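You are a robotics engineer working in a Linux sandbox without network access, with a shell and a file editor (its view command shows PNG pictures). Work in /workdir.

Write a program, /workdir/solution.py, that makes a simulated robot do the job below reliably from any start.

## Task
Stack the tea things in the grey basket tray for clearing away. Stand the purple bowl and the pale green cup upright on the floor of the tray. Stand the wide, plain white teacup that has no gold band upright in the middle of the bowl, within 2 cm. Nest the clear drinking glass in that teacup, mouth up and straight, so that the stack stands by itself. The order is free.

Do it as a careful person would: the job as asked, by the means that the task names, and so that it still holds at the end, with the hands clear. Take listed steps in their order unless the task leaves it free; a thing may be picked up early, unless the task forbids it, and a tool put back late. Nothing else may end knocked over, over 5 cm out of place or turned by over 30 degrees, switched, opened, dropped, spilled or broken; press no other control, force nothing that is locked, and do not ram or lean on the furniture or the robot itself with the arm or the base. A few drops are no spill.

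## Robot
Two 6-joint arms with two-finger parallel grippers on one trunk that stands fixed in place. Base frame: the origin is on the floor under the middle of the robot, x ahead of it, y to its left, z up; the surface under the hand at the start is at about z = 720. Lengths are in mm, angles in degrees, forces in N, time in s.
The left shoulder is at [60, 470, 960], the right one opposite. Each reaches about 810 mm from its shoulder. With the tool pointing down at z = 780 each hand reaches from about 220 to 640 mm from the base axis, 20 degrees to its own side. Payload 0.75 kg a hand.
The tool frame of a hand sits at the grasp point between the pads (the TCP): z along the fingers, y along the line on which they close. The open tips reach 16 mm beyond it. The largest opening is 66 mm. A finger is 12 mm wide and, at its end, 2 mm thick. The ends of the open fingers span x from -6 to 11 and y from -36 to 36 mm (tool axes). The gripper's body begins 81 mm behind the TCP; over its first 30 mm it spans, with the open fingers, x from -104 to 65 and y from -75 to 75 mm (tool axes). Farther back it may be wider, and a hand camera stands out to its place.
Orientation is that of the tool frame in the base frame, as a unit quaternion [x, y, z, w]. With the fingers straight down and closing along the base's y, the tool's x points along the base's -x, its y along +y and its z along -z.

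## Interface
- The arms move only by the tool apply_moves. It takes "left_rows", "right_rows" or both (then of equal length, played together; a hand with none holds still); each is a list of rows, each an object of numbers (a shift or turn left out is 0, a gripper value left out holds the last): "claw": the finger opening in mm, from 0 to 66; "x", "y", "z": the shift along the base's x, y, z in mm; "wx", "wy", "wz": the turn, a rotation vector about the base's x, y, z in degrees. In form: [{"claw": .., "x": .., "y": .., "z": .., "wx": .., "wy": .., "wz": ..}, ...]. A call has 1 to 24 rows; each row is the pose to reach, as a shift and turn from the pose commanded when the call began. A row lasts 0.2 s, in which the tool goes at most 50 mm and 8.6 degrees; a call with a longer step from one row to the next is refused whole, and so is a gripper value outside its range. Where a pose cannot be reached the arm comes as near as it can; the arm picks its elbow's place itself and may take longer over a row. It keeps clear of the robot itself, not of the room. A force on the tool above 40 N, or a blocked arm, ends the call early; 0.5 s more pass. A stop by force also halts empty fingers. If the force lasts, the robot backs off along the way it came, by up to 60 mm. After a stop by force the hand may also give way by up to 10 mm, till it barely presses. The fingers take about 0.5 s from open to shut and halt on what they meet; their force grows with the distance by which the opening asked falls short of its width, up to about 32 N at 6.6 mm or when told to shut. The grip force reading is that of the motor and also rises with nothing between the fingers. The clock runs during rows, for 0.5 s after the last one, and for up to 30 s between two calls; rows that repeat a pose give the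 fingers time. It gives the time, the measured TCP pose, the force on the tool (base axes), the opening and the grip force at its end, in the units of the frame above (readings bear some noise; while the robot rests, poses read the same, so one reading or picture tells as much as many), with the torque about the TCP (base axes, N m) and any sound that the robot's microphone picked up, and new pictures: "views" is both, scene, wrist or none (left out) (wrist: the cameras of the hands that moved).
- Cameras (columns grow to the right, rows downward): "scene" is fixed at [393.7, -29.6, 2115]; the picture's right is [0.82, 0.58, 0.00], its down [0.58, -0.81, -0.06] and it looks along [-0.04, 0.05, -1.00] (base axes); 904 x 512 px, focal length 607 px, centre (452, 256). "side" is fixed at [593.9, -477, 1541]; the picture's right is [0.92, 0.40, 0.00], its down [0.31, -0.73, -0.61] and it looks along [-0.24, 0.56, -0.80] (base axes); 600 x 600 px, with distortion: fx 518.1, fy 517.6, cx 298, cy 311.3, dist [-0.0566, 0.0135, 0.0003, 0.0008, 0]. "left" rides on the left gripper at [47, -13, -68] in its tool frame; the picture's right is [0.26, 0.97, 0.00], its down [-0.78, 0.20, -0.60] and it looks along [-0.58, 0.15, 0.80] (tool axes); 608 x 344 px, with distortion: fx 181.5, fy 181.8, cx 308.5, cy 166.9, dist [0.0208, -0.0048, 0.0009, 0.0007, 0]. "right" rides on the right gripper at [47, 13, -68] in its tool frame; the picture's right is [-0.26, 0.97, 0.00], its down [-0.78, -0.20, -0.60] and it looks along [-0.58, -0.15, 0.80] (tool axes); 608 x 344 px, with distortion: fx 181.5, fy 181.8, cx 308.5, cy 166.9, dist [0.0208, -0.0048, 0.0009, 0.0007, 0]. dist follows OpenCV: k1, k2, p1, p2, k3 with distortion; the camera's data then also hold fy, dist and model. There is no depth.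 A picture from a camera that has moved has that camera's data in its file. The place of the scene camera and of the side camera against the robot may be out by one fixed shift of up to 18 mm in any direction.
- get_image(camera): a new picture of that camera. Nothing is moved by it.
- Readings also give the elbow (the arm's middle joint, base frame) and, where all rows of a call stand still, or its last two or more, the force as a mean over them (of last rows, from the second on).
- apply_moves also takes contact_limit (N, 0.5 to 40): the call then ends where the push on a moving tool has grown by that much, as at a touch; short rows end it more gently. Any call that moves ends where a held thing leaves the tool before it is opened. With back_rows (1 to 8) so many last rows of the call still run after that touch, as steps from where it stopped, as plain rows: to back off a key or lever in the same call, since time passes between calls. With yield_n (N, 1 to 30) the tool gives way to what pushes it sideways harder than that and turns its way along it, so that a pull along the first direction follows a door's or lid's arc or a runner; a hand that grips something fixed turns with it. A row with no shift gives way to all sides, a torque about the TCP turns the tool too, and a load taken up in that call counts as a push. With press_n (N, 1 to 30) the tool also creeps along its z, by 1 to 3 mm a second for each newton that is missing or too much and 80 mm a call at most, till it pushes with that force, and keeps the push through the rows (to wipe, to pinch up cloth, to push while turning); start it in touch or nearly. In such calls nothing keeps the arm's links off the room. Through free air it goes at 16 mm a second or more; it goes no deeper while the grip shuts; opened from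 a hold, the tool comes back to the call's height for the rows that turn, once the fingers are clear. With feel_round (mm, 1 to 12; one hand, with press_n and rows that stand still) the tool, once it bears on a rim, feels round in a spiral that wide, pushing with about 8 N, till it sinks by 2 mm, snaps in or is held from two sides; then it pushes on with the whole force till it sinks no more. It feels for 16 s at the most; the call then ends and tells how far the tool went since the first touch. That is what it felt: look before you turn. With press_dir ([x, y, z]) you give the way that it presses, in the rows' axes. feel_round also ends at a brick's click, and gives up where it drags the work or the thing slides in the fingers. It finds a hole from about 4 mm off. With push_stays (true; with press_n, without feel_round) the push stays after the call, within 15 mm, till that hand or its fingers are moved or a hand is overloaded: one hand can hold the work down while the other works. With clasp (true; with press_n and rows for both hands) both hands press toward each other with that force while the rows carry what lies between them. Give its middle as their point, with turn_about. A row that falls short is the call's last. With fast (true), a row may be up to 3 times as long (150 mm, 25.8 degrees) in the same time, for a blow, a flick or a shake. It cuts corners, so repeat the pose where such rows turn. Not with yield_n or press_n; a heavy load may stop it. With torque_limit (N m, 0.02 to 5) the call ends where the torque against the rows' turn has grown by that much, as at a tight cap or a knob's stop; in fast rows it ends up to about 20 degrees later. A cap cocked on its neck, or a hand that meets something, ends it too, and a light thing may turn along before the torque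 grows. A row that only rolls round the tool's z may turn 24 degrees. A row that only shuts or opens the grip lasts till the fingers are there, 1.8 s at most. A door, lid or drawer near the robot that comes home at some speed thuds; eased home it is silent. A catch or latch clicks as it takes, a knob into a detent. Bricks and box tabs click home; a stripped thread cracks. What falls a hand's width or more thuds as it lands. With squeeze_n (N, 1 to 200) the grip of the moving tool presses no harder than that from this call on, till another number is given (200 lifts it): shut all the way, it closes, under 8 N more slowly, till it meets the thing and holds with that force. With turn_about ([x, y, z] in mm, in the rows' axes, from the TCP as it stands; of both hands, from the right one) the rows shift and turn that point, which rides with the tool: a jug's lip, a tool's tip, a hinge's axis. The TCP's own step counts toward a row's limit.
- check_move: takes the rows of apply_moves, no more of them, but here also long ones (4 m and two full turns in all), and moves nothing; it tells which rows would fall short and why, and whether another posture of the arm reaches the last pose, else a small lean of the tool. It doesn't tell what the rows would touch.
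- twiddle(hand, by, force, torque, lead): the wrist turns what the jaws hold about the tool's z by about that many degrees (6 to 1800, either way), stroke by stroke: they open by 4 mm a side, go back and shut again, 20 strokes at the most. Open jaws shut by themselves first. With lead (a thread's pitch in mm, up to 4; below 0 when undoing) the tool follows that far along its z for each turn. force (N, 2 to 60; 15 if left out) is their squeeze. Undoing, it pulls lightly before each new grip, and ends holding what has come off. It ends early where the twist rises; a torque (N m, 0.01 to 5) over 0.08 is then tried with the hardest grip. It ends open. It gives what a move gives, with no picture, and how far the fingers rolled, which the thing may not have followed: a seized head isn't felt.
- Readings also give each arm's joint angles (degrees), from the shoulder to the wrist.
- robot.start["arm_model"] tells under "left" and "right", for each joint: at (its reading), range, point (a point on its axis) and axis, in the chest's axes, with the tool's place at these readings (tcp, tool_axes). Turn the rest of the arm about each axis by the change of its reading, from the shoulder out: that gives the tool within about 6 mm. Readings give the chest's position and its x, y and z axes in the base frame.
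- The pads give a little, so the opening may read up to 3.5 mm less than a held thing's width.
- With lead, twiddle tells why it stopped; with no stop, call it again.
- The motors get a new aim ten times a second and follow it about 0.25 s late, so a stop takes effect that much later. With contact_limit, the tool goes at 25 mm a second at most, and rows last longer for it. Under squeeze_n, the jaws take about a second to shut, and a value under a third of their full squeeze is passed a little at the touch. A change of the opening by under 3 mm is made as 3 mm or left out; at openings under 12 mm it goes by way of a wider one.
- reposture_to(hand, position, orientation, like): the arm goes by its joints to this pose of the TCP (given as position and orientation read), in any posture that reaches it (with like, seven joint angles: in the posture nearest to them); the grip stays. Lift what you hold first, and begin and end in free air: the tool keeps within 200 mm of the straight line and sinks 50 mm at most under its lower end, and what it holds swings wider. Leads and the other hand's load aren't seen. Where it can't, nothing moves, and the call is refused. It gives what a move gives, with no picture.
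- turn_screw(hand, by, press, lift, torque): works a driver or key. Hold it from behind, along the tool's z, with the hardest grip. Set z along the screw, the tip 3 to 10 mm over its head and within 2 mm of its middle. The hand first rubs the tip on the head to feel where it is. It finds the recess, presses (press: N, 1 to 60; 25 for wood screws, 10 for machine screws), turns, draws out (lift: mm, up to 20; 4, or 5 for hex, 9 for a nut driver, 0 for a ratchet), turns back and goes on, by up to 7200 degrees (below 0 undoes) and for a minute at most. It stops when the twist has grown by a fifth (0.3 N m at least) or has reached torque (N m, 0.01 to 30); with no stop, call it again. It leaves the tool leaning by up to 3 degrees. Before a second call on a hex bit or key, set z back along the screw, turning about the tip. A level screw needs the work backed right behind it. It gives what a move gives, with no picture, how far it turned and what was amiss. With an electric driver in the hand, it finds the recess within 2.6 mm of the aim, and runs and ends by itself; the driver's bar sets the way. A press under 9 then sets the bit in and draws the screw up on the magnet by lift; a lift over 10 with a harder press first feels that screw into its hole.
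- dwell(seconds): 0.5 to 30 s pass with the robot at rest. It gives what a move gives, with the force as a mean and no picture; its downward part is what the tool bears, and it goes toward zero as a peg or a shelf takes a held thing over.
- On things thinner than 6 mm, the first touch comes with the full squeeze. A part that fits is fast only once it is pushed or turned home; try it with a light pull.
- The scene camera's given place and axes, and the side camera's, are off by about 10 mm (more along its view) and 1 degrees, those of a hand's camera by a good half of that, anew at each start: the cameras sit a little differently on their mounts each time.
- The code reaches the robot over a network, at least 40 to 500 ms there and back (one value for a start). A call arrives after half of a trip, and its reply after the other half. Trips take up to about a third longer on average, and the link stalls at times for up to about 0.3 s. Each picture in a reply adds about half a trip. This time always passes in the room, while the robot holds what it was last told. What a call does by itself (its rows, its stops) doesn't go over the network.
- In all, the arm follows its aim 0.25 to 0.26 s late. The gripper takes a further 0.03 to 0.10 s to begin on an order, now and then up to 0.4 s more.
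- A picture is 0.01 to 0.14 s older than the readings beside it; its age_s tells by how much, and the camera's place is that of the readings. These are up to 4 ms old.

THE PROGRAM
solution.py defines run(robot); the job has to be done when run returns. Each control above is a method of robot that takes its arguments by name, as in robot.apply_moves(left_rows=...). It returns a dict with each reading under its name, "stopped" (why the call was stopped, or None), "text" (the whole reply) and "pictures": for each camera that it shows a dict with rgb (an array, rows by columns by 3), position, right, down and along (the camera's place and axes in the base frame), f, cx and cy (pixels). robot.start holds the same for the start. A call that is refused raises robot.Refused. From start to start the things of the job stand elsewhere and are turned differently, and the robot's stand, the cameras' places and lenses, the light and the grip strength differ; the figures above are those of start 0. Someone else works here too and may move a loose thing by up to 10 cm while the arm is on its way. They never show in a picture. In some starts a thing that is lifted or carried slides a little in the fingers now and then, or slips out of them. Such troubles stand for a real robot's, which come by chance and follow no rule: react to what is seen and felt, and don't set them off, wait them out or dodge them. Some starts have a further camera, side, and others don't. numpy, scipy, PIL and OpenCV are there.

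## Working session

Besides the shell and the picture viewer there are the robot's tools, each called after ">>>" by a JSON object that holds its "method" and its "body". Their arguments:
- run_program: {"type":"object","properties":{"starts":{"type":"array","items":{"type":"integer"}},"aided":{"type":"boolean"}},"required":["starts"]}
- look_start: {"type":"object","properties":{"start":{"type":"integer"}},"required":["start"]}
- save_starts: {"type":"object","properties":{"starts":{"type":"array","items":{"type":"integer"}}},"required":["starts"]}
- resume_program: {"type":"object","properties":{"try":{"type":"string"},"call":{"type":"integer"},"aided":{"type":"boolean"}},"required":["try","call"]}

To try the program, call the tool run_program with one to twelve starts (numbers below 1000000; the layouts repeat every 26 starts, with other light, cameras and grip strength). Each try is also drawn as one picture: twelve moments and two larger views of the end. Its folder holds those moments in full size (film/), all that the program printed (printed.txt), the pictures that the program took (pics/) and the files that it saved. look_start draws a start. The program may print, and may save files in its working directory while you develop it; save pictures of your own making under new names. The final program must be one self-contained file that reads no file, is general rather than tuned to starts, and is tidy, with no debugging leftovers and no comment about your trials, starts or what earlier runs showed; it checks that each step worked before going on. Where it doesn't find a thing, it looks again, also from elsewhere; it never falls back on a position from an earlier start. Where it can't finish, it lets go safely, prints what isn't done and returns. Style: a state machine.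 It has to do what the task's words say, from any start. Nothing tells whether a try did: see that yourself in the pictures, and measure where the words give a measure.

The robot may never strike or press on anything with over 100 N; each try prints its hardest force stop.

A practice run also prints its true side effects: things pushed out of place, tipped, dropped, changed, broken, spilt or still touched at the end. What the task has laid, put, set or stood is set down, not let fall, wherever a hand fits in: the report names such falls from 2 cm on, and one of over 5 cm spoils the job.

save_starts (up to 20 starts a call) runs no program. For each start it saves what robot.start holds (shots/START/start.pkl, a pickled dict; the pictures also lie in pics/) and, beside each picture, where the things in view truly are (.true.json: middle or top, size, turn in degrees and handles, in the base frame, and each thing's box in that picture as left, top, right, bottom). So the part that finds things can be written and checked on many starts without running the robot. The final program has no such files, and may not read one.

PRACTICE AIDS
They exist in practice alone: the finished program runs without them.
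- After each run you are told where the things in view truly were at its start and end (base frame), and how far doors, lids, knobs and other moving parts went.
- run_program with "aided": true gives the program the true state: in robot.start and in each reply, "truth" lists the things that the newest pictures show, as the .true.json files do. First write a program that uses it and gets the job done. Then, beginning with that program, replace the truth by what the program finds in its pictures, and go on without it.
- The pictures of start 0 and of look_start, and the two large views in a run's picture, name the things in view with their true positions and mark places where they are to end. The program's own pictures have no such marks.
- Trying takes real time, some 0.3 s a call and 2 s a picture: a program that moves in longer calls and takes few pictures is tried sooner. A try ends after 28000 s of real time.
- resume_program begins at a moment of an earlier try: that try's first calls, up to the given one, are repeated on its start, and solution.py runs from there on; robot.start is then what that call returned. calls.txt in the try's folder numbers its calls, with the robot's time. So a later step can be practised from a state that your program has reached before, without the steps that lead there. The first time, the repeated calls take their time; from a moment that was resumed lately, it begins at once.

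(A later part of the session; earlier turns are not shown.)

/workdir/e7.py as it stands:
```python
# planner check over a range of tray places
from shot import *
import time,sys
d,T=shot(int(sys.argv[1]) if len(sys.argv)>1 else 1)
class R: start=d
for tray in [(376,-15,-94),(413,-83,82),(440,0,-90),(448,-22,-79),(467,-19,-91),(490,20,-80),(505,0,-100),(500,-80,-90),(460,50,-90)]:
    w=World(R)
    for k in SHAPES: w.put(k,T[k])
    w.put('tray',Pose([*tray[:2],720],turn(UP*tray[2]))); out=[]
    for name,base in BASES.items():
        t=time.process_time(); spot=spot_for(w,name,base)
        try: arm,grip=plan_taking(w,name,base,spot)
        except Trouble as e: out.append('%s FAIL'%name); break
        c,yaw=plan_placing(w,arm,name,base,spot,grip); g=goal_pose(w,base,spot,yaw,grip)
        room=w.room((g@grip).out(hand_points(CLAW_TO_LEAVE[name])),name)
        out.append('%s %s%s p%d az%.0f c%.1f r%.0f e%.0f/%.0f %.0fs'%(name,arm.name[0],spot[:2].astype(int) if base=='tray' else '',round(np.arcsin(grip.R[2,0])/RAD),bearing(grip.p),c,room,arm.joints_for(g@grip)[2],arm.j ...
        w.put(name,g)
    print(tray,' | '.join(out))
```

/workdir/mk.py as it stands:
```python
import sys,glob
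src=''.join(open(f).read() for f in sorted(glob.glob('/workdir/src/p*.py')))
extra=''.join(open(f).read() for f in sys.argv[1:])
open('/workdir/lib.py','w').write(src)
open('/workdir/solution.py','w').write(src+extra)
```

```bash
cd /workdir && cat src/p7*.py src/p8*.py
```

```text
# ---------------------------------------------------------------- planning

BASES = {"bowl": "tray", "cup": "tray", "teacup": "bowl", "glass": "teacup"}
CLAW_TO_TAKE = {"bowl": 40, "cup": 28, "teacup": 30, "glass": 30}
CLAW_TO_LEAVE = {"bowl": 32, "cup": 24, "teacup": 16, "glass": 30}
OFF_CENTRE = {"teacup": 16, "glass": 9}
ANGLES = range(0, 360, 15)
# Ways to pinch a wall, as pitch, share of the full depth and cost: a slanted finger cannot go as deep.
PINCHES = [(0, 1, 0), (0, 0.4, 6)] + [(side * pitch, share, pitch / 7) for pitch, share
                                      in ((10, 0.7), (20, 0.4), (32, 0.35), (45, 0.35)) for side in (-1, 1)]


def in_place(world, name):
    """Whether a thing stands upright where the task wants it."""
    base = BASES[name]
    if not {name, base} <= world.known:
        return False
    pose = world.pose(name)
    foot = world.pose(base).into(pose.p)
    if pose.tilt() > 6 or abs(foot[2] - SHAPES[base].seat) > 6:
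        return False
    if base != "tray":
        return np.linalg.norm(foot[:2]) < OFF_CENTRE[name]
    return world.inside(pose.p, "tray") and not (name == "cup" and world.inside(pose.p, "bowl"))


def ready(world, base):
    """Whether things may be stood in a base."""
    return base in world.known and (base == "tray" or in_place(world, base) and ready(world, BASES[base]))


def tightness(gap, wanted=12):
    return np.where(gap < 0.5, np.inf, 14 * np.maximum(0, 1 - gap / wanted) ** 2)


def tray_spots(world):
    """The places, in the tray's frame, where bowl and cup have the most room within easy reach.

    Both arms have to reach the bowl; the cup needs only the arm that is nearest to it.
    """
    tray, frame, arms = SHAPES["tray"], world.pose("tray"), list(world.arms.values())
    grid = np.array(list(product(range(-84, 85, 6), range(-126, 127, 6), [tray.seat])), float)
    spots, costs = {}, {}
    for name, scale in (("bowl", 55), ("cup", 72)):
        if name == "cup" and name in world.known:
            arms = [min(arms, key=lambda arm: arm.distance(world.pose("cup").p))]
        reach = np.max([arm.distance(frame.out(grid)) for arm in arms], 0)
        walls = tray.core + tray.rings[-1, 0] - 2 - np.abs(grid[:, :2]) - SHAPES[name].radius_at(30)
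        spots[name], costs[name] = grid, (np.maximum(0, reach - 500) / scale) ** 4 + tightness(walls, 28).sum(1)
        if in_place(world, name):
            spots[name], costs[name] = frame.into(world.pose(name).p)[None], np.zeros(1)
    gaps = cdist(spots["bowl"], spots["cup"]) - SHAPES["bowl"].radius - SHAPES["cup"].radius
    total = costs["bowl"][:, None] + costs["cup"] + tightness(gaps, 32)
    bowl, cup = np.unravel_index(np.argmin(total), total.shape)
    return {"bowl": spots["bowl"][bowl], "cup": spots["cup"][cup]}


def spot_for(world, name, base):
    """Where a thing's foot belongs, in its base's frame; without a base, that is where it first stood."""
    if base is None:
        return world.homes[name]
    return tray_spots(world)[name] if base == "tray" else UP * SHAPES[base].seat


def goal_pose(world, base, spot, yaw, grip):
    """Where a thing is to stand; in the bowl it goes a little off the middle, for its handle and the finger."""
    goal = Pose(spot if base is None else world.pose(base).out(spot), turn(UP * yaw))
    return goal @ Pose([-5, -5 * unit(grip.p[:2])[1], 0]) if base == "bowl" else goal


def above(tool):
    """The pose from which the hand comes down to a thing."""
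    return tool.at_height(max(CLEAR_Z + 10, tool.p[2] + 90))


def hand_cost(world, arm, name, tool, claw):
    """What speaks against a pose of the hand at a thing, and against the way down to it."""
    strain = 0.0
    for pose in (above(tool), tool @ Pose(-UP * 65), tool):
        strain += arm.strain(pose) / 3
        if strain == np.inf:
            return strain
    hand = tool.out(hand_points(claw))
    return strain + tightness(min(world.room(hand - tool.R[:, 2] * back, name) for back in (0, 25)))


def plan_placing(world, arm, name, base, spot, grip):
    """The cost and the yaw of the best way to set down a thing that is held by this grip."""
    start, options = arm.joints_for(world.pose(name) @ grip), []
    for yaw in ANGLES:
        goal = goal_pose(world, base, spot, yaw, grip)
        cost = hand_cost(world, arm, name, goal @ grip, CLAW_TO_LEAVE[name])
        if cost < np.inf and SHAPES[name].handle and base != "bowl":
            cost += tightness(world.room(goal.out(SHAPES[name].handle_points), name) - 5)
        if cost < np.inf and start is not None:
            cost += abs(arm.joints_for(goal @ grip)[5] - start[5]) / 100
        options.append((cost, yaw))
    return min(options)


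def claw_to_take(world, name):
    """In the tray there is less room to open the fingers."""
    return (CLAW_TO_LEAVE if world.inside(world.pose(name).p, "tray") else CLAW_TO_TAKE)[name]


def taking_cost(world, arm, name, grip):
    """What speaks against a grip on a thing as it stands, such as having been tried there before."""
    tool, claw = world.pose(name) @ grip, claw_to_take(world, name)
    tries = sum(np.linalg.norm(tool.p - place) < 25 for place in world.tried)
    handle_gap = SHAPES[name].gap(grip.out(hand_points(claw)), wall=False)
    return hand_cost(world, arm, name, tool, claw) + tightness(handle_gap, 20) + 3 * tries


def plan_taking(world, name, base, spot):
    """The arm and the grip with which a thing is best taken up and set down at its spot.

    A hand's camera looks to one side, so one of the two ways round (flip) shows more of the thing.
    """
    least, best = np.inf, None
    for (pitch, share, cost), arm, flip in product(PINCHES, world.arms.values(), (-1, 1)):
        extra = cost + arm.distance(world.pose(name).p) / 100 + 1.5 * (flip == HANDS[arm.name])
        if extra + 1 >= least:
            continue
        grips = [SHAPES[name].grip(azimuth, flip, pitch, share) for azimuth in ANGLES]
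        costs = [extra + taking_cost(world, arm, name, grip) for grip in grips]
        for index in np.argsort(costs)[::2]:
            if costs[index] + 1 < least:
                total = costs[index] + plan_placing(world, arm, name, base, spot, grips[index])[0]
                if total < least:
                    least, best = total, (arm, grips[index])
    if best is None:
        raise Trouble("no grip on the %s will do" % SHAPES[name].label)
    return best


def carry_height(world, name, start, end):
    """How high a thing's foot has to be to pass over all that is near the straight way."""
    way, sweep = between(start, end, 20), max(SHAPES[name].radius, SHAPES[name].handle) + 25
    tops = [pose.p[2] + shape.height for shape, pose in world.others(name)
            if shape.spread(pose.into(way)).min() < max(shape.radius, shape.handle) + sweep]
    return max(tops + [TABLE_Z + 40]) + 30


# ------------------------------------------------------- the state machine

class Job:
    """Each state is a method that does one step, checks it and gives the next state.

    name is the thing in work and base what it is being taken to, or None for its place on the table.
    held is its pose in the tool frame for as long as it is in the fingers.
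    A thing that has slipped out of them is taken up and set down anew, wherever it has landed.
    """

    ATTEMPTS = 7
    TROUBLES = 30
    LOOKOUTS = ((340, 0, 0), (230, -35, 10), (260, 110, 25), (280, 55, 10), (300, -60, 20), (250, 0, -10))
    CLOSE_LOOKOUTS = ((280, 45, 15), (280, -45, -5))

    def __init__(self, robot):
        self.robot, self.world = robot, World(robot)
        self.attempts, self.setbacks, self.views = dict.fromkeys(BASES, 0), 0, []
        self.name = self.base = self.arm = self.grip = self.held = self.spot = self.yaw = None
        self.calibrated, self.slipped = False, set()

    def run(self):
        state, troubles = self.survey, 0
        while state is not None:
            try:
                state = state()
            except (Trouble, self.robot.Refused) as trouble:
                print("%s: %s" % (state.__name__, trouble))
                troubles += 1
                if troubles < self.TROUBLES or self.held is not None:
                    state = self.recover
                else:
                    state = None if state == self.give_up else self.give_up
        for name, base in BASES.items():
            if not (in_place(self.world, name) and ready(self.world, base)):
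                print("Not done: the %s does not stand in the %s." % (SHAPES[name].label, SHAPES[base].label))
            elif name in self.slipped:
                print("Not done: the %s fell into its place and was not set down." % SHAPES[name].label)

    # Looking

    def standing(self):
        return [name for name in SHAPES if self.held is None or name != self.name]

    def look(self):
        """A picture from the working hand; gives the standing things that it confirms."""
        world = self.world
        view = world.view(self.arm.name)
        self.views = [view]
        if self.held is not None:
            world.put(self.name, view.tool @ self.held)
        seen = world.observe(view, [name for name in self.standing()
                                    if np.linalg.norm((world.pose(name).p - view.tool.p)[:2]) < 330])
        if self.held is not None:
            self.held = world.fit_held(view, self.name, self.held)
        return seen

    def look_at(self, name):
        self.world.loosen(name, 3)
        if name not in self.look():
            self.world.mistaken.append(self.world.pose(name).p)
            self.world.known.discard(name)
            raise Trouble("the %s is not where it was" % SHAPES[name].label)

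    def look_from(self, arm, point, *place):
        arm.go(arm.lookout(point, *place), claw=52)
        return self.world.view(arm.name)

    def overview(self):
        """Confirm the standing things in the fixed cameras, and search for those that are not there."""
        world, seen = self.world, set()
        for camera in world.fixed:
            view = world.view(camera)
            confirmed = world.observe(view, self.standing())
            if "tray" in confirmed:
                world.note_grey(view)
            self.views.append(view)
            seen |= confirmed
        for view in self.views:
            view.place(world.belief)
        placed = {name for name in BASES if in_place(world, name)}
        for name in self.standing():
            if name not in seen and (name not in placed or BASES[name] not in placed | seen):
                world.locate(name, self.views)
                placed.discard(name)
        self.views = []

    def hunt(self, name):
        """Look for a thing from the hands, all over the table."""
        for (x, y), arm in product(((400, 260), (400, 0), (560, 200), (330, 420)), self.world.arms.values()):
            view = self.look_from(arm, np.array([x, y * HANDS[arm.name], TABLE_Z]), 360, 0, 15)
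            self.world.observe(view, SHAPES)
            arm.park()
            if self.world.locate(name, [view]):
                return True
        return False

    # Holding

    def gripping(self):
        return 1.0 < self.arm.opening() < 9.0

    def hanging(self):
        return self.arm.pose() @ self.held

    def let_go(self):
        """Note that the thing is out of the hand, somewhere about there."""
        self.world.put(self.name, self.hanging())
        self.world.known.discard(self.name)
        self.world.last_held[self.name], self.held = self.hanging().p, None

    def goal(self):
        return goal_pose(self.world, self.base, self.spot, self.yaw, self.grip)

    def bring(self, pose, speed, within=np.inf):
        """Move the held thing to a pose."""
        self.arm.go(pose @ self.held.inverse(), speed, within, about=self.held.p)
        if not self.gripping():
            raise Trouble("the %s has left the fingers" % SHAPES[self.name].label)

    def bring_over(self):
        """Settle on a goal, and carry the held thing to above it, upright and clear of all else."""
        self.spot = spot_for(self.world, self.name, self.base)
        cost, self.yaw = plan_placing(self.world, self.arm, self.name, self.base, self.spot, self.held.inverse())
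        if cost == np.inf:
            raise Trouble("there is no way to set the %s down" % SHAPES[self.name].label)
        start, goal = self.hanging().upright(), self.goal()
        middle = (start.p + goal.p) / 2
        first, second = (carry_height(self.world, self.name, end, middle) for end in (start.p, goal.p))
        if start.p[2] < first - 5:
            self.bring(start.at_height(first), 14)
            self.look()
        spins = [self.arm.joints_for(pose @ self.held.inverse()) for pose in (start, goal)]
        if first != second and all(joints is not None for joints in spins):
            halfway = self.arm.true_pose(np.mean(spins, 0))[0] @ self.held
            self.bring(Pose(middle, halfway.upright().R).at_height(max(first, second)), 18)
            first = second
        self.bring(goal.at_height(max(first, second)), 18)

    def bears(self, pose):
        """Ease the held thing down to a pose; whether it has come to bear on something before."""
        stopped = self.arm.move(pose @ self.held.inverse(), 4)
        return bool(stopped) or self.hanging().p[2] > pose.p[2] + 3

    # States

    def survey(self):
        """Clear the view and find the tray."""
        world = self.world
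        world.forget()
        for arm in world.arms.values():
            arm.park()
        if not any(world.locate("tray", [world.view(camera)]) for camera in world.fixed) and not self.hunt("tray"):
            return None
        world.loosen("tray", 20)
        return self.calibrate

    def calibrate(self):
        """Look at the tray from each hand in several postures, to learn how its readings are out."""
        world, self.views = self.world, []
        for arm in world.arms.values():
            views = []
            for place in self.LOOKOUTS:
                if len(views) < 4:
                    view = self.look_from(arm, world.pose("tray").p, *place)
                    world.fit_fingers(view)
                    if world.observe(view, ["tray"]):
                        world.note_grey(view)
                        views.append(view)
            arm.park()
            if len(views) < 3:
                raise Trouble("the %s hand's camera does not make out the tray" % arm.name)
            self.views += views
        self.calibrated = True
        return self.choose

    def choose(self):
        """See how all stands, and pick the next thing whose base is ready."""
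        world = self.world
        for arm in world.arms.values():
            arm.park()
        self.overview()
        for name, base in BASES.items():
            if in_place(world, name) and name not in self.slipped or self.attempts[name] >= self.ATTEMPTS:
                continue
            if base == "tray" or ready(world, base):
                self.name, self.base, self.setbacks = name, base, 0
                self.attempts[name] += 1
                return self.approach if {name, base} <= world.known else self.seek
        return None

    def seek(self):
        """Look from elsewhere for a thing that the fixed cameras do not show."""
        missing = self.name if self.base in self.world.known else self.base
        if not self.hunt(missing):
            self.attempts[self.name] += 3
            raise Trouble("the %s is nowhere to be seen" % SHAPES[missing].label)
        return self.approach if self.name in self.world.known else self.choose

    def approach(self):
        """Bring the open fingers to the thing's rim. One that has fallen is first stood up on the table."""
        world, name = self.world, self.name
        if fallen(world.pose(name)):
            self.base = None
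        self.arm, self.grip = plan_taking(world, name, self.base, spot_for(world, name, self.base))
        world.tried.append(world.pose(name).out(self.grip.p))
        self.arm.go(above(world.pose(name) @ self.grip), claw=claw_to_take(world, name))
        self.look_at(name)
        for back in (65, 38):
            self.arm.go(world.pose(name) @ self.grip @ Pose(-UP * back), 20, within=4)
            self.look_at(name)
        return self.take

    def take(self):
        world, name, arm = self.world, self.name, self.arm
        arm.go(world.pose(name) @ self.grip, 8)
        self.look_at(name)
        world.homes.setdefault(name, world.pose(name).p)
        if arm.miss(world.pose(name) @ self.grip) > 2.5:
            arm.go(world.pose(name) @ self.grip, 8, within=2.5)
        arm.grip(0)
        self.held = self.grip.inverse()
        if not self.gripping():
            raise Trouble("the fingers have missed the %s" % SHAPES[name].label)
        return self.lift

    def lift(self):
        self.bring(self.hanging().shifted(UP * 25), 7)
        self.look()
        return self.carry

    def carry(self):
        self.bring_over()
        if self.base is not None:
            self.look_at(self.base)
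        return self.lower

    def lower(self):
        for height in (SHAPES[self.base or "tray"].height + 8, 35, 12):
            self.bring(self.goal().shifted(UP * height), 10, within=2.5)
            self.look()
        if self.arm.miss(self.goal().shifted(UP * 12) @ self.held.inverse()) > 3:
            self.bring(self.goal().shifted(UP * 12), 8, within=2.5)
        return self.set_down

    def set_down(self):
        goal, label = self.goal(), SHAPES[self.name].label
        if not any(self.bears(goal.shifted(-UP * depth)) for depth in (5, 10, 15, 20)):
            raise Trouble("nothing bears the %s" % label)
        if not self.gripping():
            raise Trouble("the %s has left the fingers" % label)
        if self.hanging().p[2] > goal.p[2] + 7:
            raise Trouble("the %s rests on something" % label)
        return self.release

    def release(self):
        pose = self.hanging().upright().at_height(self.goal().p[2])
        self.arm.grip(CLAW_TO_LEAVE[self.name])
        if self.gripping():
            raise Trouble("the fingers have not opened")
        self.let_go()
        self.slipped.discard(self.name)
        self.world.put(self.name, pose, [2, 2, 1.5, 3, 3, 0] if self.base == "teacup" else [3, 3, 1, 0.5, 0.5, 0])
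        self.arm.back_off(45)
        return self.check

    def check(self):
        self.look_at(self.name)
        if self.base is None:
            self.world.known.discard(self.name)
        elif not in_place(self.world, self.name):
            raise Trouble("the %s does not stand as it should" % SHAPES[self.name].label)
        return self.choose

    def recover(self):
        """After a failed step, try on with a thing that is still held; else get the hand clear."""
        if not self.calibrated:
            return self.survey
        if self.held is not None and self.gripping():
            self.setbacks += 1
            return self.regroup if self.setbacks < 5 else self.let_down
        if self.held is not None:
            self.let_go()
            self.slipped.add(self.name)
        if self.arm is None or self.arm.parked():
            return self.choose
        self.arm.back_off(45)
        return self.choose if self.name in self.world.known else self.retrace

    def retrace(self):
        """Look closely round where a thing was last seen: it may have been moved, or have fallen."""
        world, self.views = self.world, []
        point = world.pose(self.name).at_height(TABLE_Z).p
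        self.arm.rise()
        for place in self.CLOSE_LOOKOUTS:
            self.views.append(self.look_from(self.arm, point, *place))
            world.observe(self.views[-1], SHAPES)
        return self.choose

    def regroup(self):
        """Stand back with the held thing and find its base again; failing that, put the thing back."""
        base, self.base = self.base, None
        self.look()
        self.bring_over()
        self.look()
        self.overview()
        if self.setbacks < 3 and ready(self.world, base):
            self.base = base
        return self.carry

    def let_down(self):
        """The last resort: lower the held thing where it is till it bears, and let go."""
        here = self.hanging()
        try:
            any(self.bears(here.at_height(z)) for z in np.arange(here.p[2] - 7, TABLE_Z - 20, -7))
        finally:
            self.let_go()
        self.arm.grip(CLAW_TO_LEAVE[self.name])
        return self.recover

    def give_up(self):
        for arm in self.world.arms.values():
            arm.park()
        return None


def run(robot):
    Job(robot).run()
```

```bash
cd /workdir && cat devtools.py noside.py mks.sh stageplan.py st.py; time python3 e7.py
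```

```text
# ---- dev
import pickle, time
np.set_printoptions(precision=1, suppress=True, linewidth=200)
TRACE=[]; OVER=[]; REC=[None]
def tr(*a): TRACE.append('%3d '%(len(REC[0].log)-1)+' '.join(str(x) for x in a))
class Rec:
    def __init__(s, robot):
        s.r=robot; s.start=robot.start; s.Refused=robot.Refused; s.log=[('start',{},robot.start)]; s.truth={}; s.note(robot.start); REC[0]=s
    def note(s,r):
        for o in r.get('truth') or []:
            k={'purple plastic bowl':'bowl','teacup':'teacup','gold-banded cup':'cup','drinking glass':'glass','grey basket tray':'tray'}.get(o['name'])
            if k and 'centre' in o and not (k=='cup' and o['centre'][0]>680): s.truth[k]=o
    def __getattr__(s,name):
        f=getattr(s.r,name)
        def call(**kw):
            try: r=f(**kw)
            except s.Refused as e: s.log.append((name,kw,str(e))); raise
            s.log.append((name,kw,{k:v for k,v in r.items() if k!='arm_model'})); s.note(r); return r
        return call
    def t(s,k):
        o=s.truth.get(k)
        if not o: return ''
        p=np.r_[o['centre'][:2],o['foot_top_z'][0]]-{'teacup':12.5,'cup':14.5}.get(k,0)*heading(o['yaw'])
        return 'TRUE %s tilt %s yaw %s'%(p,o['tilt'],o['yaw'])
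def hook(cls,name,after):
    f=getattr(cls,name)
    def g(s,*a,**k):
        r=f(s,*a,**k); after(s,r,*a,**k); return r
    g.__name__=name; setattr(cls,name,g)
def on_move(s,r,pose,speed=32,*a,**k):
    tr('  move',s.name,pose.p,'v',speed,'err',pose.error_to(s.pose()),'F',np.array(s.world.reply[s.name+'_wrist_force']),'w',s.opening(),'elb %.0f j6 %.0f'%(s.joints()[2],s.joints()[5]),('STOP '+r) if r else '')
hook(Arm,'move',on_move)
_fit=fit
def fit(belief,models,**k):
    r=_fit(belief,models,**k); m=models()
    if m:
        v=next(iter(m.values()))[0].view; pts=[]
        for n,(e,_) in m.items():
            if e.view is not v: continue
            o,st=e.find(3); pts.append(np.c_[e.pixels,(np.abs(o)<1.3)&(st>3)])
        OVER.append((v.index,v.name,np.vstack(pts).astype(np.float32)))
        tr('  fit#%d'%(len(OVER)-1),v.name,' '.join('%s %d/%.2f'%(n[1] if isinstance(n,tuple) else n,x.count,x.support) for n,x in r.items()))
    return r
SNAPS=[]; JOB=[None]; STATE=['']
def on_view(s,r,camera):
    r.index=len(REC[0].log)-1; j=JOB[0]
    SNAPS.append(dict(i=r.index,camera=camera,state=STATE[0],name=j.name,mean=s.belief.mean.copy(),cov=s.belief.cov.copy(),slot=dict(s.belief.slot),known=set(s.known),
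        grey=dict(s.grey),homes=dict(s.homes),last_held=dict(s.last_held),held=None if j.held is None else (j.held.p,j.held.R),grip=None if j.grip is None else (j.grip.p,j.grip.R),truth=dict(REC[0].truth)))
hook(World,'view',on_view)
hook(World,'locate',lambda s,r,name,views: tr(' locate',name,len(views),r,s.belief[name],REC[0].t(name)))
hook(World,'try_guess',lambda s,r,name,guess,views: tr('  guess',name,guess.numbers(),'-> %.2f'%r[0],r[1].numbers()))
hook(World,'fit_held',lambda s,r,view,name,held: tr(' held',name,None if r is None else (held.inverse()@r).numbers(),s.belief[name],REC[0].t(name)))
hook(Job,'look_at',lambda s,r,name: tr(' at',name,s.world.belief[name],REC[0].t(name)))
def state(name):
    f=getattr(Job,name)
    def g(s):
        STATE[0]=name; tr('==',name,s.name,'cpu %.0f'%time.process_time())
        try: r=f(s)
        except Exception as e: tr('!! TROUBLE',name,e); raise
        if name=='approach': tr(' grip',s.arm.name,s.grip.p,'pitch %.0f'%(np.arcsin(s.grip.R[2,0])/RAD))
        if name=='calibrate': tr([(s.world.belief[h+' joints'],s.world.belief[h+' mount']) for h in HANDS])
        if name in('release','take','set_down'): tr(' w',s.arm.opening(),REC[0].t(s.name))
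        return r
    g.__name__=name; setattr(Job,name,g)
for n in 'survey calibrate choose approach take lift carry lower set_down release check recover retrace seek regroup let_down give_up'.split():
    if hasattr(Job,n): state(n)
def run(robot):
    robot=Rec(robot)
    JOB[0]=Job(robot)
    try: JOB[0].run()
    finally:
        open('trace.txt','w').write('\n'.join(TRACE)+'\n'); pickle.dump(SNAPS,open('snaps.pkl','wb')); pickle.dump(OVER,open('over.pkl','wb')); pickle.dump(robot.log,open('log.pkl','wb'))

_run=run
def run(robot):
    robot.start['pictures'].pop('side',None)
    _run(robot)
python3 - <<'PY'
s=open('/workdir/stage_t.py').read().replace('#PLAN',open('/workdir/stageplan.py').read())
open('/workdir/stage.py','w').write(s)
PY
python3 mk.py devtools.py stage.py "$@"
_KEYS={(308.0, 174.0, 1094.0): 55, (345.0, 236.0, 1011.0): 60, (362.0, 209.0, 1049.0): 3, (310.0, 172.0, 1074.0): 36, (372.0, 192.0, 1014.0): 58, (423.0, 302.0, 1052.0): 53, (323.0, 145.0, 1008.0): 59, (342.0, 242.0, 1028.0): 6, (388.0, 292.0, 1048.0): 62, (350.0, 230.0, 1079.0): 35, (304.0, 183.0, 1097.0): 2, (347.0, 233.0, 1059.0): 52, (383.0, 168.0, 968.0): 56, (376.0, 288.0, 1015.0): 61, (368.0, 292.0, 994.0): 34, (343.0, 240.0, 1054.0): 31, (378.0, 180.0, 992.0): 33, (354.0, 223.0, 1061.0): 29, (310.0, 172.0, 1050.0): 38, (323.0, 145.0, 1016.0): 7, (313.0, 165.0, 1040.0): 32, (353.0, 225.0, 1010.0): 4, (310.0, 171.0, 1056.0): 27, (340.0, 244.0, 1073.0): 1, (360.0, 214.0, 1042.0): 8, (373.0, 246.0, 1002.0): 5, (305.0, 181.0, 1096.0): 28, (396.0, 251.0, 1009.0): 26, (445.0, 286.0, 1004.0): 57, (358.0, 216.0, 995.0): 54, (334.0, 252.0, 1064.0): 37, (390.0, 238.0, 988.0): 30}
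_plan={26:('teacup','lift',70,30,0),32:('teacup','lift',60,55,-90),28:('cup','lift',55,70,90),29:('glass','lift',40,60,90),30:('teacup','carry',0,0,0),31:('cup','carry',0,0,0),33:('glass','carry',0,0,0),34:('bowl','carry',0,0,0)}
"""short report of runs: troubles, motion errors, final truth"""
import sys,glob,re,pickle,numpy as np
def nums(s): return np.array([float(x) for x in s.split()])
for d in sorted(glob.glob('/workdir/runs/%s*'%sys.argv[1]),key=lambda d:(d.split('/')[-1][:3],int(d.split('start')[-1]))):
    T=open(d+'/trace.txt').read().split('\n')
    E=np.array([nums(re.search(r'err \[(.*?)\]',l).group(1)) for l in T if ' move ' in l and ' v 4 ' not in l])
    elb=min(float(re.search(r'elb (\S+)',l).group(1)) for l in T if ' move ' in l)
    F=max(np.linalg.norm(nums(re.search(r' F \[(.*?)\]',l).group(1))) for l in T if ' move ' in l)
    print('#####',d.split('/')[-1],'calls',T[-2][:4],'rms',np.sqrt((E**2).mean(0)).round(1)[:3],'z %.0f..%.0f'%(E[:,2].min(),E[:,2].max()),'elb',elb,'F %.0f'%F,'pitch',[l.split()[-1] for l in T if ' grip ' in l and 'pitch' in l])
    name=None
    for k,l in enumerate(T):
        if '==' in l: st,name=l.split()[2:4]
        if '!!' in l or re.search(r'locate \w+ \d+ False',l) or 'STOP' in l: print('  ',l[:220])
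        if re.search(r'\d  held ',l) and st!='lift':
            c=nums(re.search(r'\[(.*?)\]',l).group(1))
            if np.abs(c).max()>2.5: print('  ',st,l[:170])
    if len(sys.argv)>2:
        for l in T:
            if '==' in l: st,name=l.split()[2:4]
            if st=='check' and ' at ' in l: print('  ',l[:170])
(376, -15, -94) bowl l[-12 -60] p0 az-32 c0.5 r20 e74/69 1s | cup r[60 78] p0 az176 c1.0 r14 e72/65 1s | teacup l p0 az-57 c4.6 r5 e77/71 6s | glass r p0 az176 c0.6 r16 e66/58 1s
(413, -83, 82) bowl l[24 66] p0 az-32 c1.9 r11 e92/87 2s | cup r[-54 -66] p-10 az-79 c0.3 r20 e85/79 2s | teacup l p0 az-57 c4.9 r5 e63/56 5s | glass r p0 az161 c0.4 r16 e65/57 1s
(440, 0, -90) bowl l[  0 -66] p0 az-163 c1.9 r20 e101/96 1s | cup r[60 72] p10 az-139 c2.5 r16 e55/47 2s | teacup l p0 az-57 c4.6 r5 e68/61 5s | glass r p0 az176 c1.0 r16 e65/57 1s
(448, -22, -79) bowl l[-24 -66] p0 az-32 c0.6 r14 e68/62 1s | cup r[60 54] p10 az-139 c1.9 r20 e56/48 2s | teacup l p0 az-57 c4.6 r5 e63/55 5s | glass r p0 az-169 c0.7 r16 e64/56 1s
(467, -19, -91) bowl l[-18 -66] p0 az-163 c1.4 r14 e96/91 1s | cup r[60 60] p10 az-139 c2.2 r19 e55/46 2s | teacup l p0 az-57 c4.7 r5 e62/55 5s | glass r p0 az176 c1.3 r16 e62/54 1s
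(490, 20, -80) bowl l[  6 -78] p0 az-163 c1.4 r16 e94/89 1s | cup r[72 42] p20 az-154 c5.4 r9 e46/37 4s | teacup l p0 az-57 c4.8 r5 e65/57 5s | glass r p0 az176 c1.6 r16 e59/50 1s
(505, 0, -100) bowl l[ 12 -72] p0 az-163 c2.0 r15 e91/86 1s | cup r[66 60] p20 az-154 c2.4 r12 e55/48 3s | teacup l p0 az-57 c5.0 r5 e60/53 5s | glass r p0 az176 c2.3 r16 e56/46 1s
(500, -80, -90) bowl l[-42 -72] p19 az167 c1.7 r9 e75/71 4s | cup r[60 36] p0 az176 c1.2 r19 e62/54 1s | teacup l p10 az-87 c5.2 r6 e55/47 6s | glass r p0 az-169 c0.8 r16 e63/55 1s
(460, 50, -90) bowl l[ 24 -72] p0 az-103 c2.0 r11 e104/99 1s | cup r[72 60] p32 az146 c3.1 r17 e49/43 4s | teacup l p0 az-72 c5.3 r5 e78/72 6s | glass r p0 az176 c1.9 r16 e58/49 1s
real	1m26.161s
user	1m25.831s
sys	0m0.383s
```

```bash
cd /workdir && rm -rf old/src_020 && cp -r src old/src_020 && python3 mk.py devtools.py && python3 -c "import ast;ast.parse(open('solution.py').read())" && cat stage_t.py
```

```text
# ---- practice only: stage a fallen thing by letting go of it
import glob as _glob
_plan={}
#PLAN
def _start_of(robot):
    key=tuple(np.round(robot.start['left_position'],0))
    return _KEYS.get(key)
_done=[False]
def _drop(job,when):
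    case=_plan.get(_start_of(job.robot))
    if not case or _done[0] or case[0]!=job.name or case[1]!=when: return
    _done[0]=True; name,_,height,tilt,way=case[:5]
    h=job.hanging().upright()
    if when=='lift': h=h.at_height(TABLE_Z+height); job.bring(h,14)
    if len(case)>5: h=h.shifted(np.array(case[5],float)); job.bring(h,14)
    tool=h@job.held.inverse(); spoke=unit((h.p-tool.p)*[1,1,0]); axis=turn(UP*way)@np.cross(UP,spoke)
    if tilt:
        o=[Pose(tool.p,turn(sg*axis*tilt)@tool.R) for sg in ((1,-1) if abs(way)==90 else (1,))]
        job.arm.go(min(o,key=job.arm.strain),14)
    job.world.put(name,job.hanging())
    job.arm.grip(50); job.arm.back_off(25); job.arm.grip(0); tr('STAGED',case,REC[0].t(name))
    raise Trouble('staged drop')
_lift,_carry=Job.lift,Job.carry
def lift(s):
    r=_lift(s); _drop(s,'lift'); return r
def carry(s):
    r=_carry(s); _drop(s,'carry'); return r
Job.lift,Job.carry=lift,carry
```

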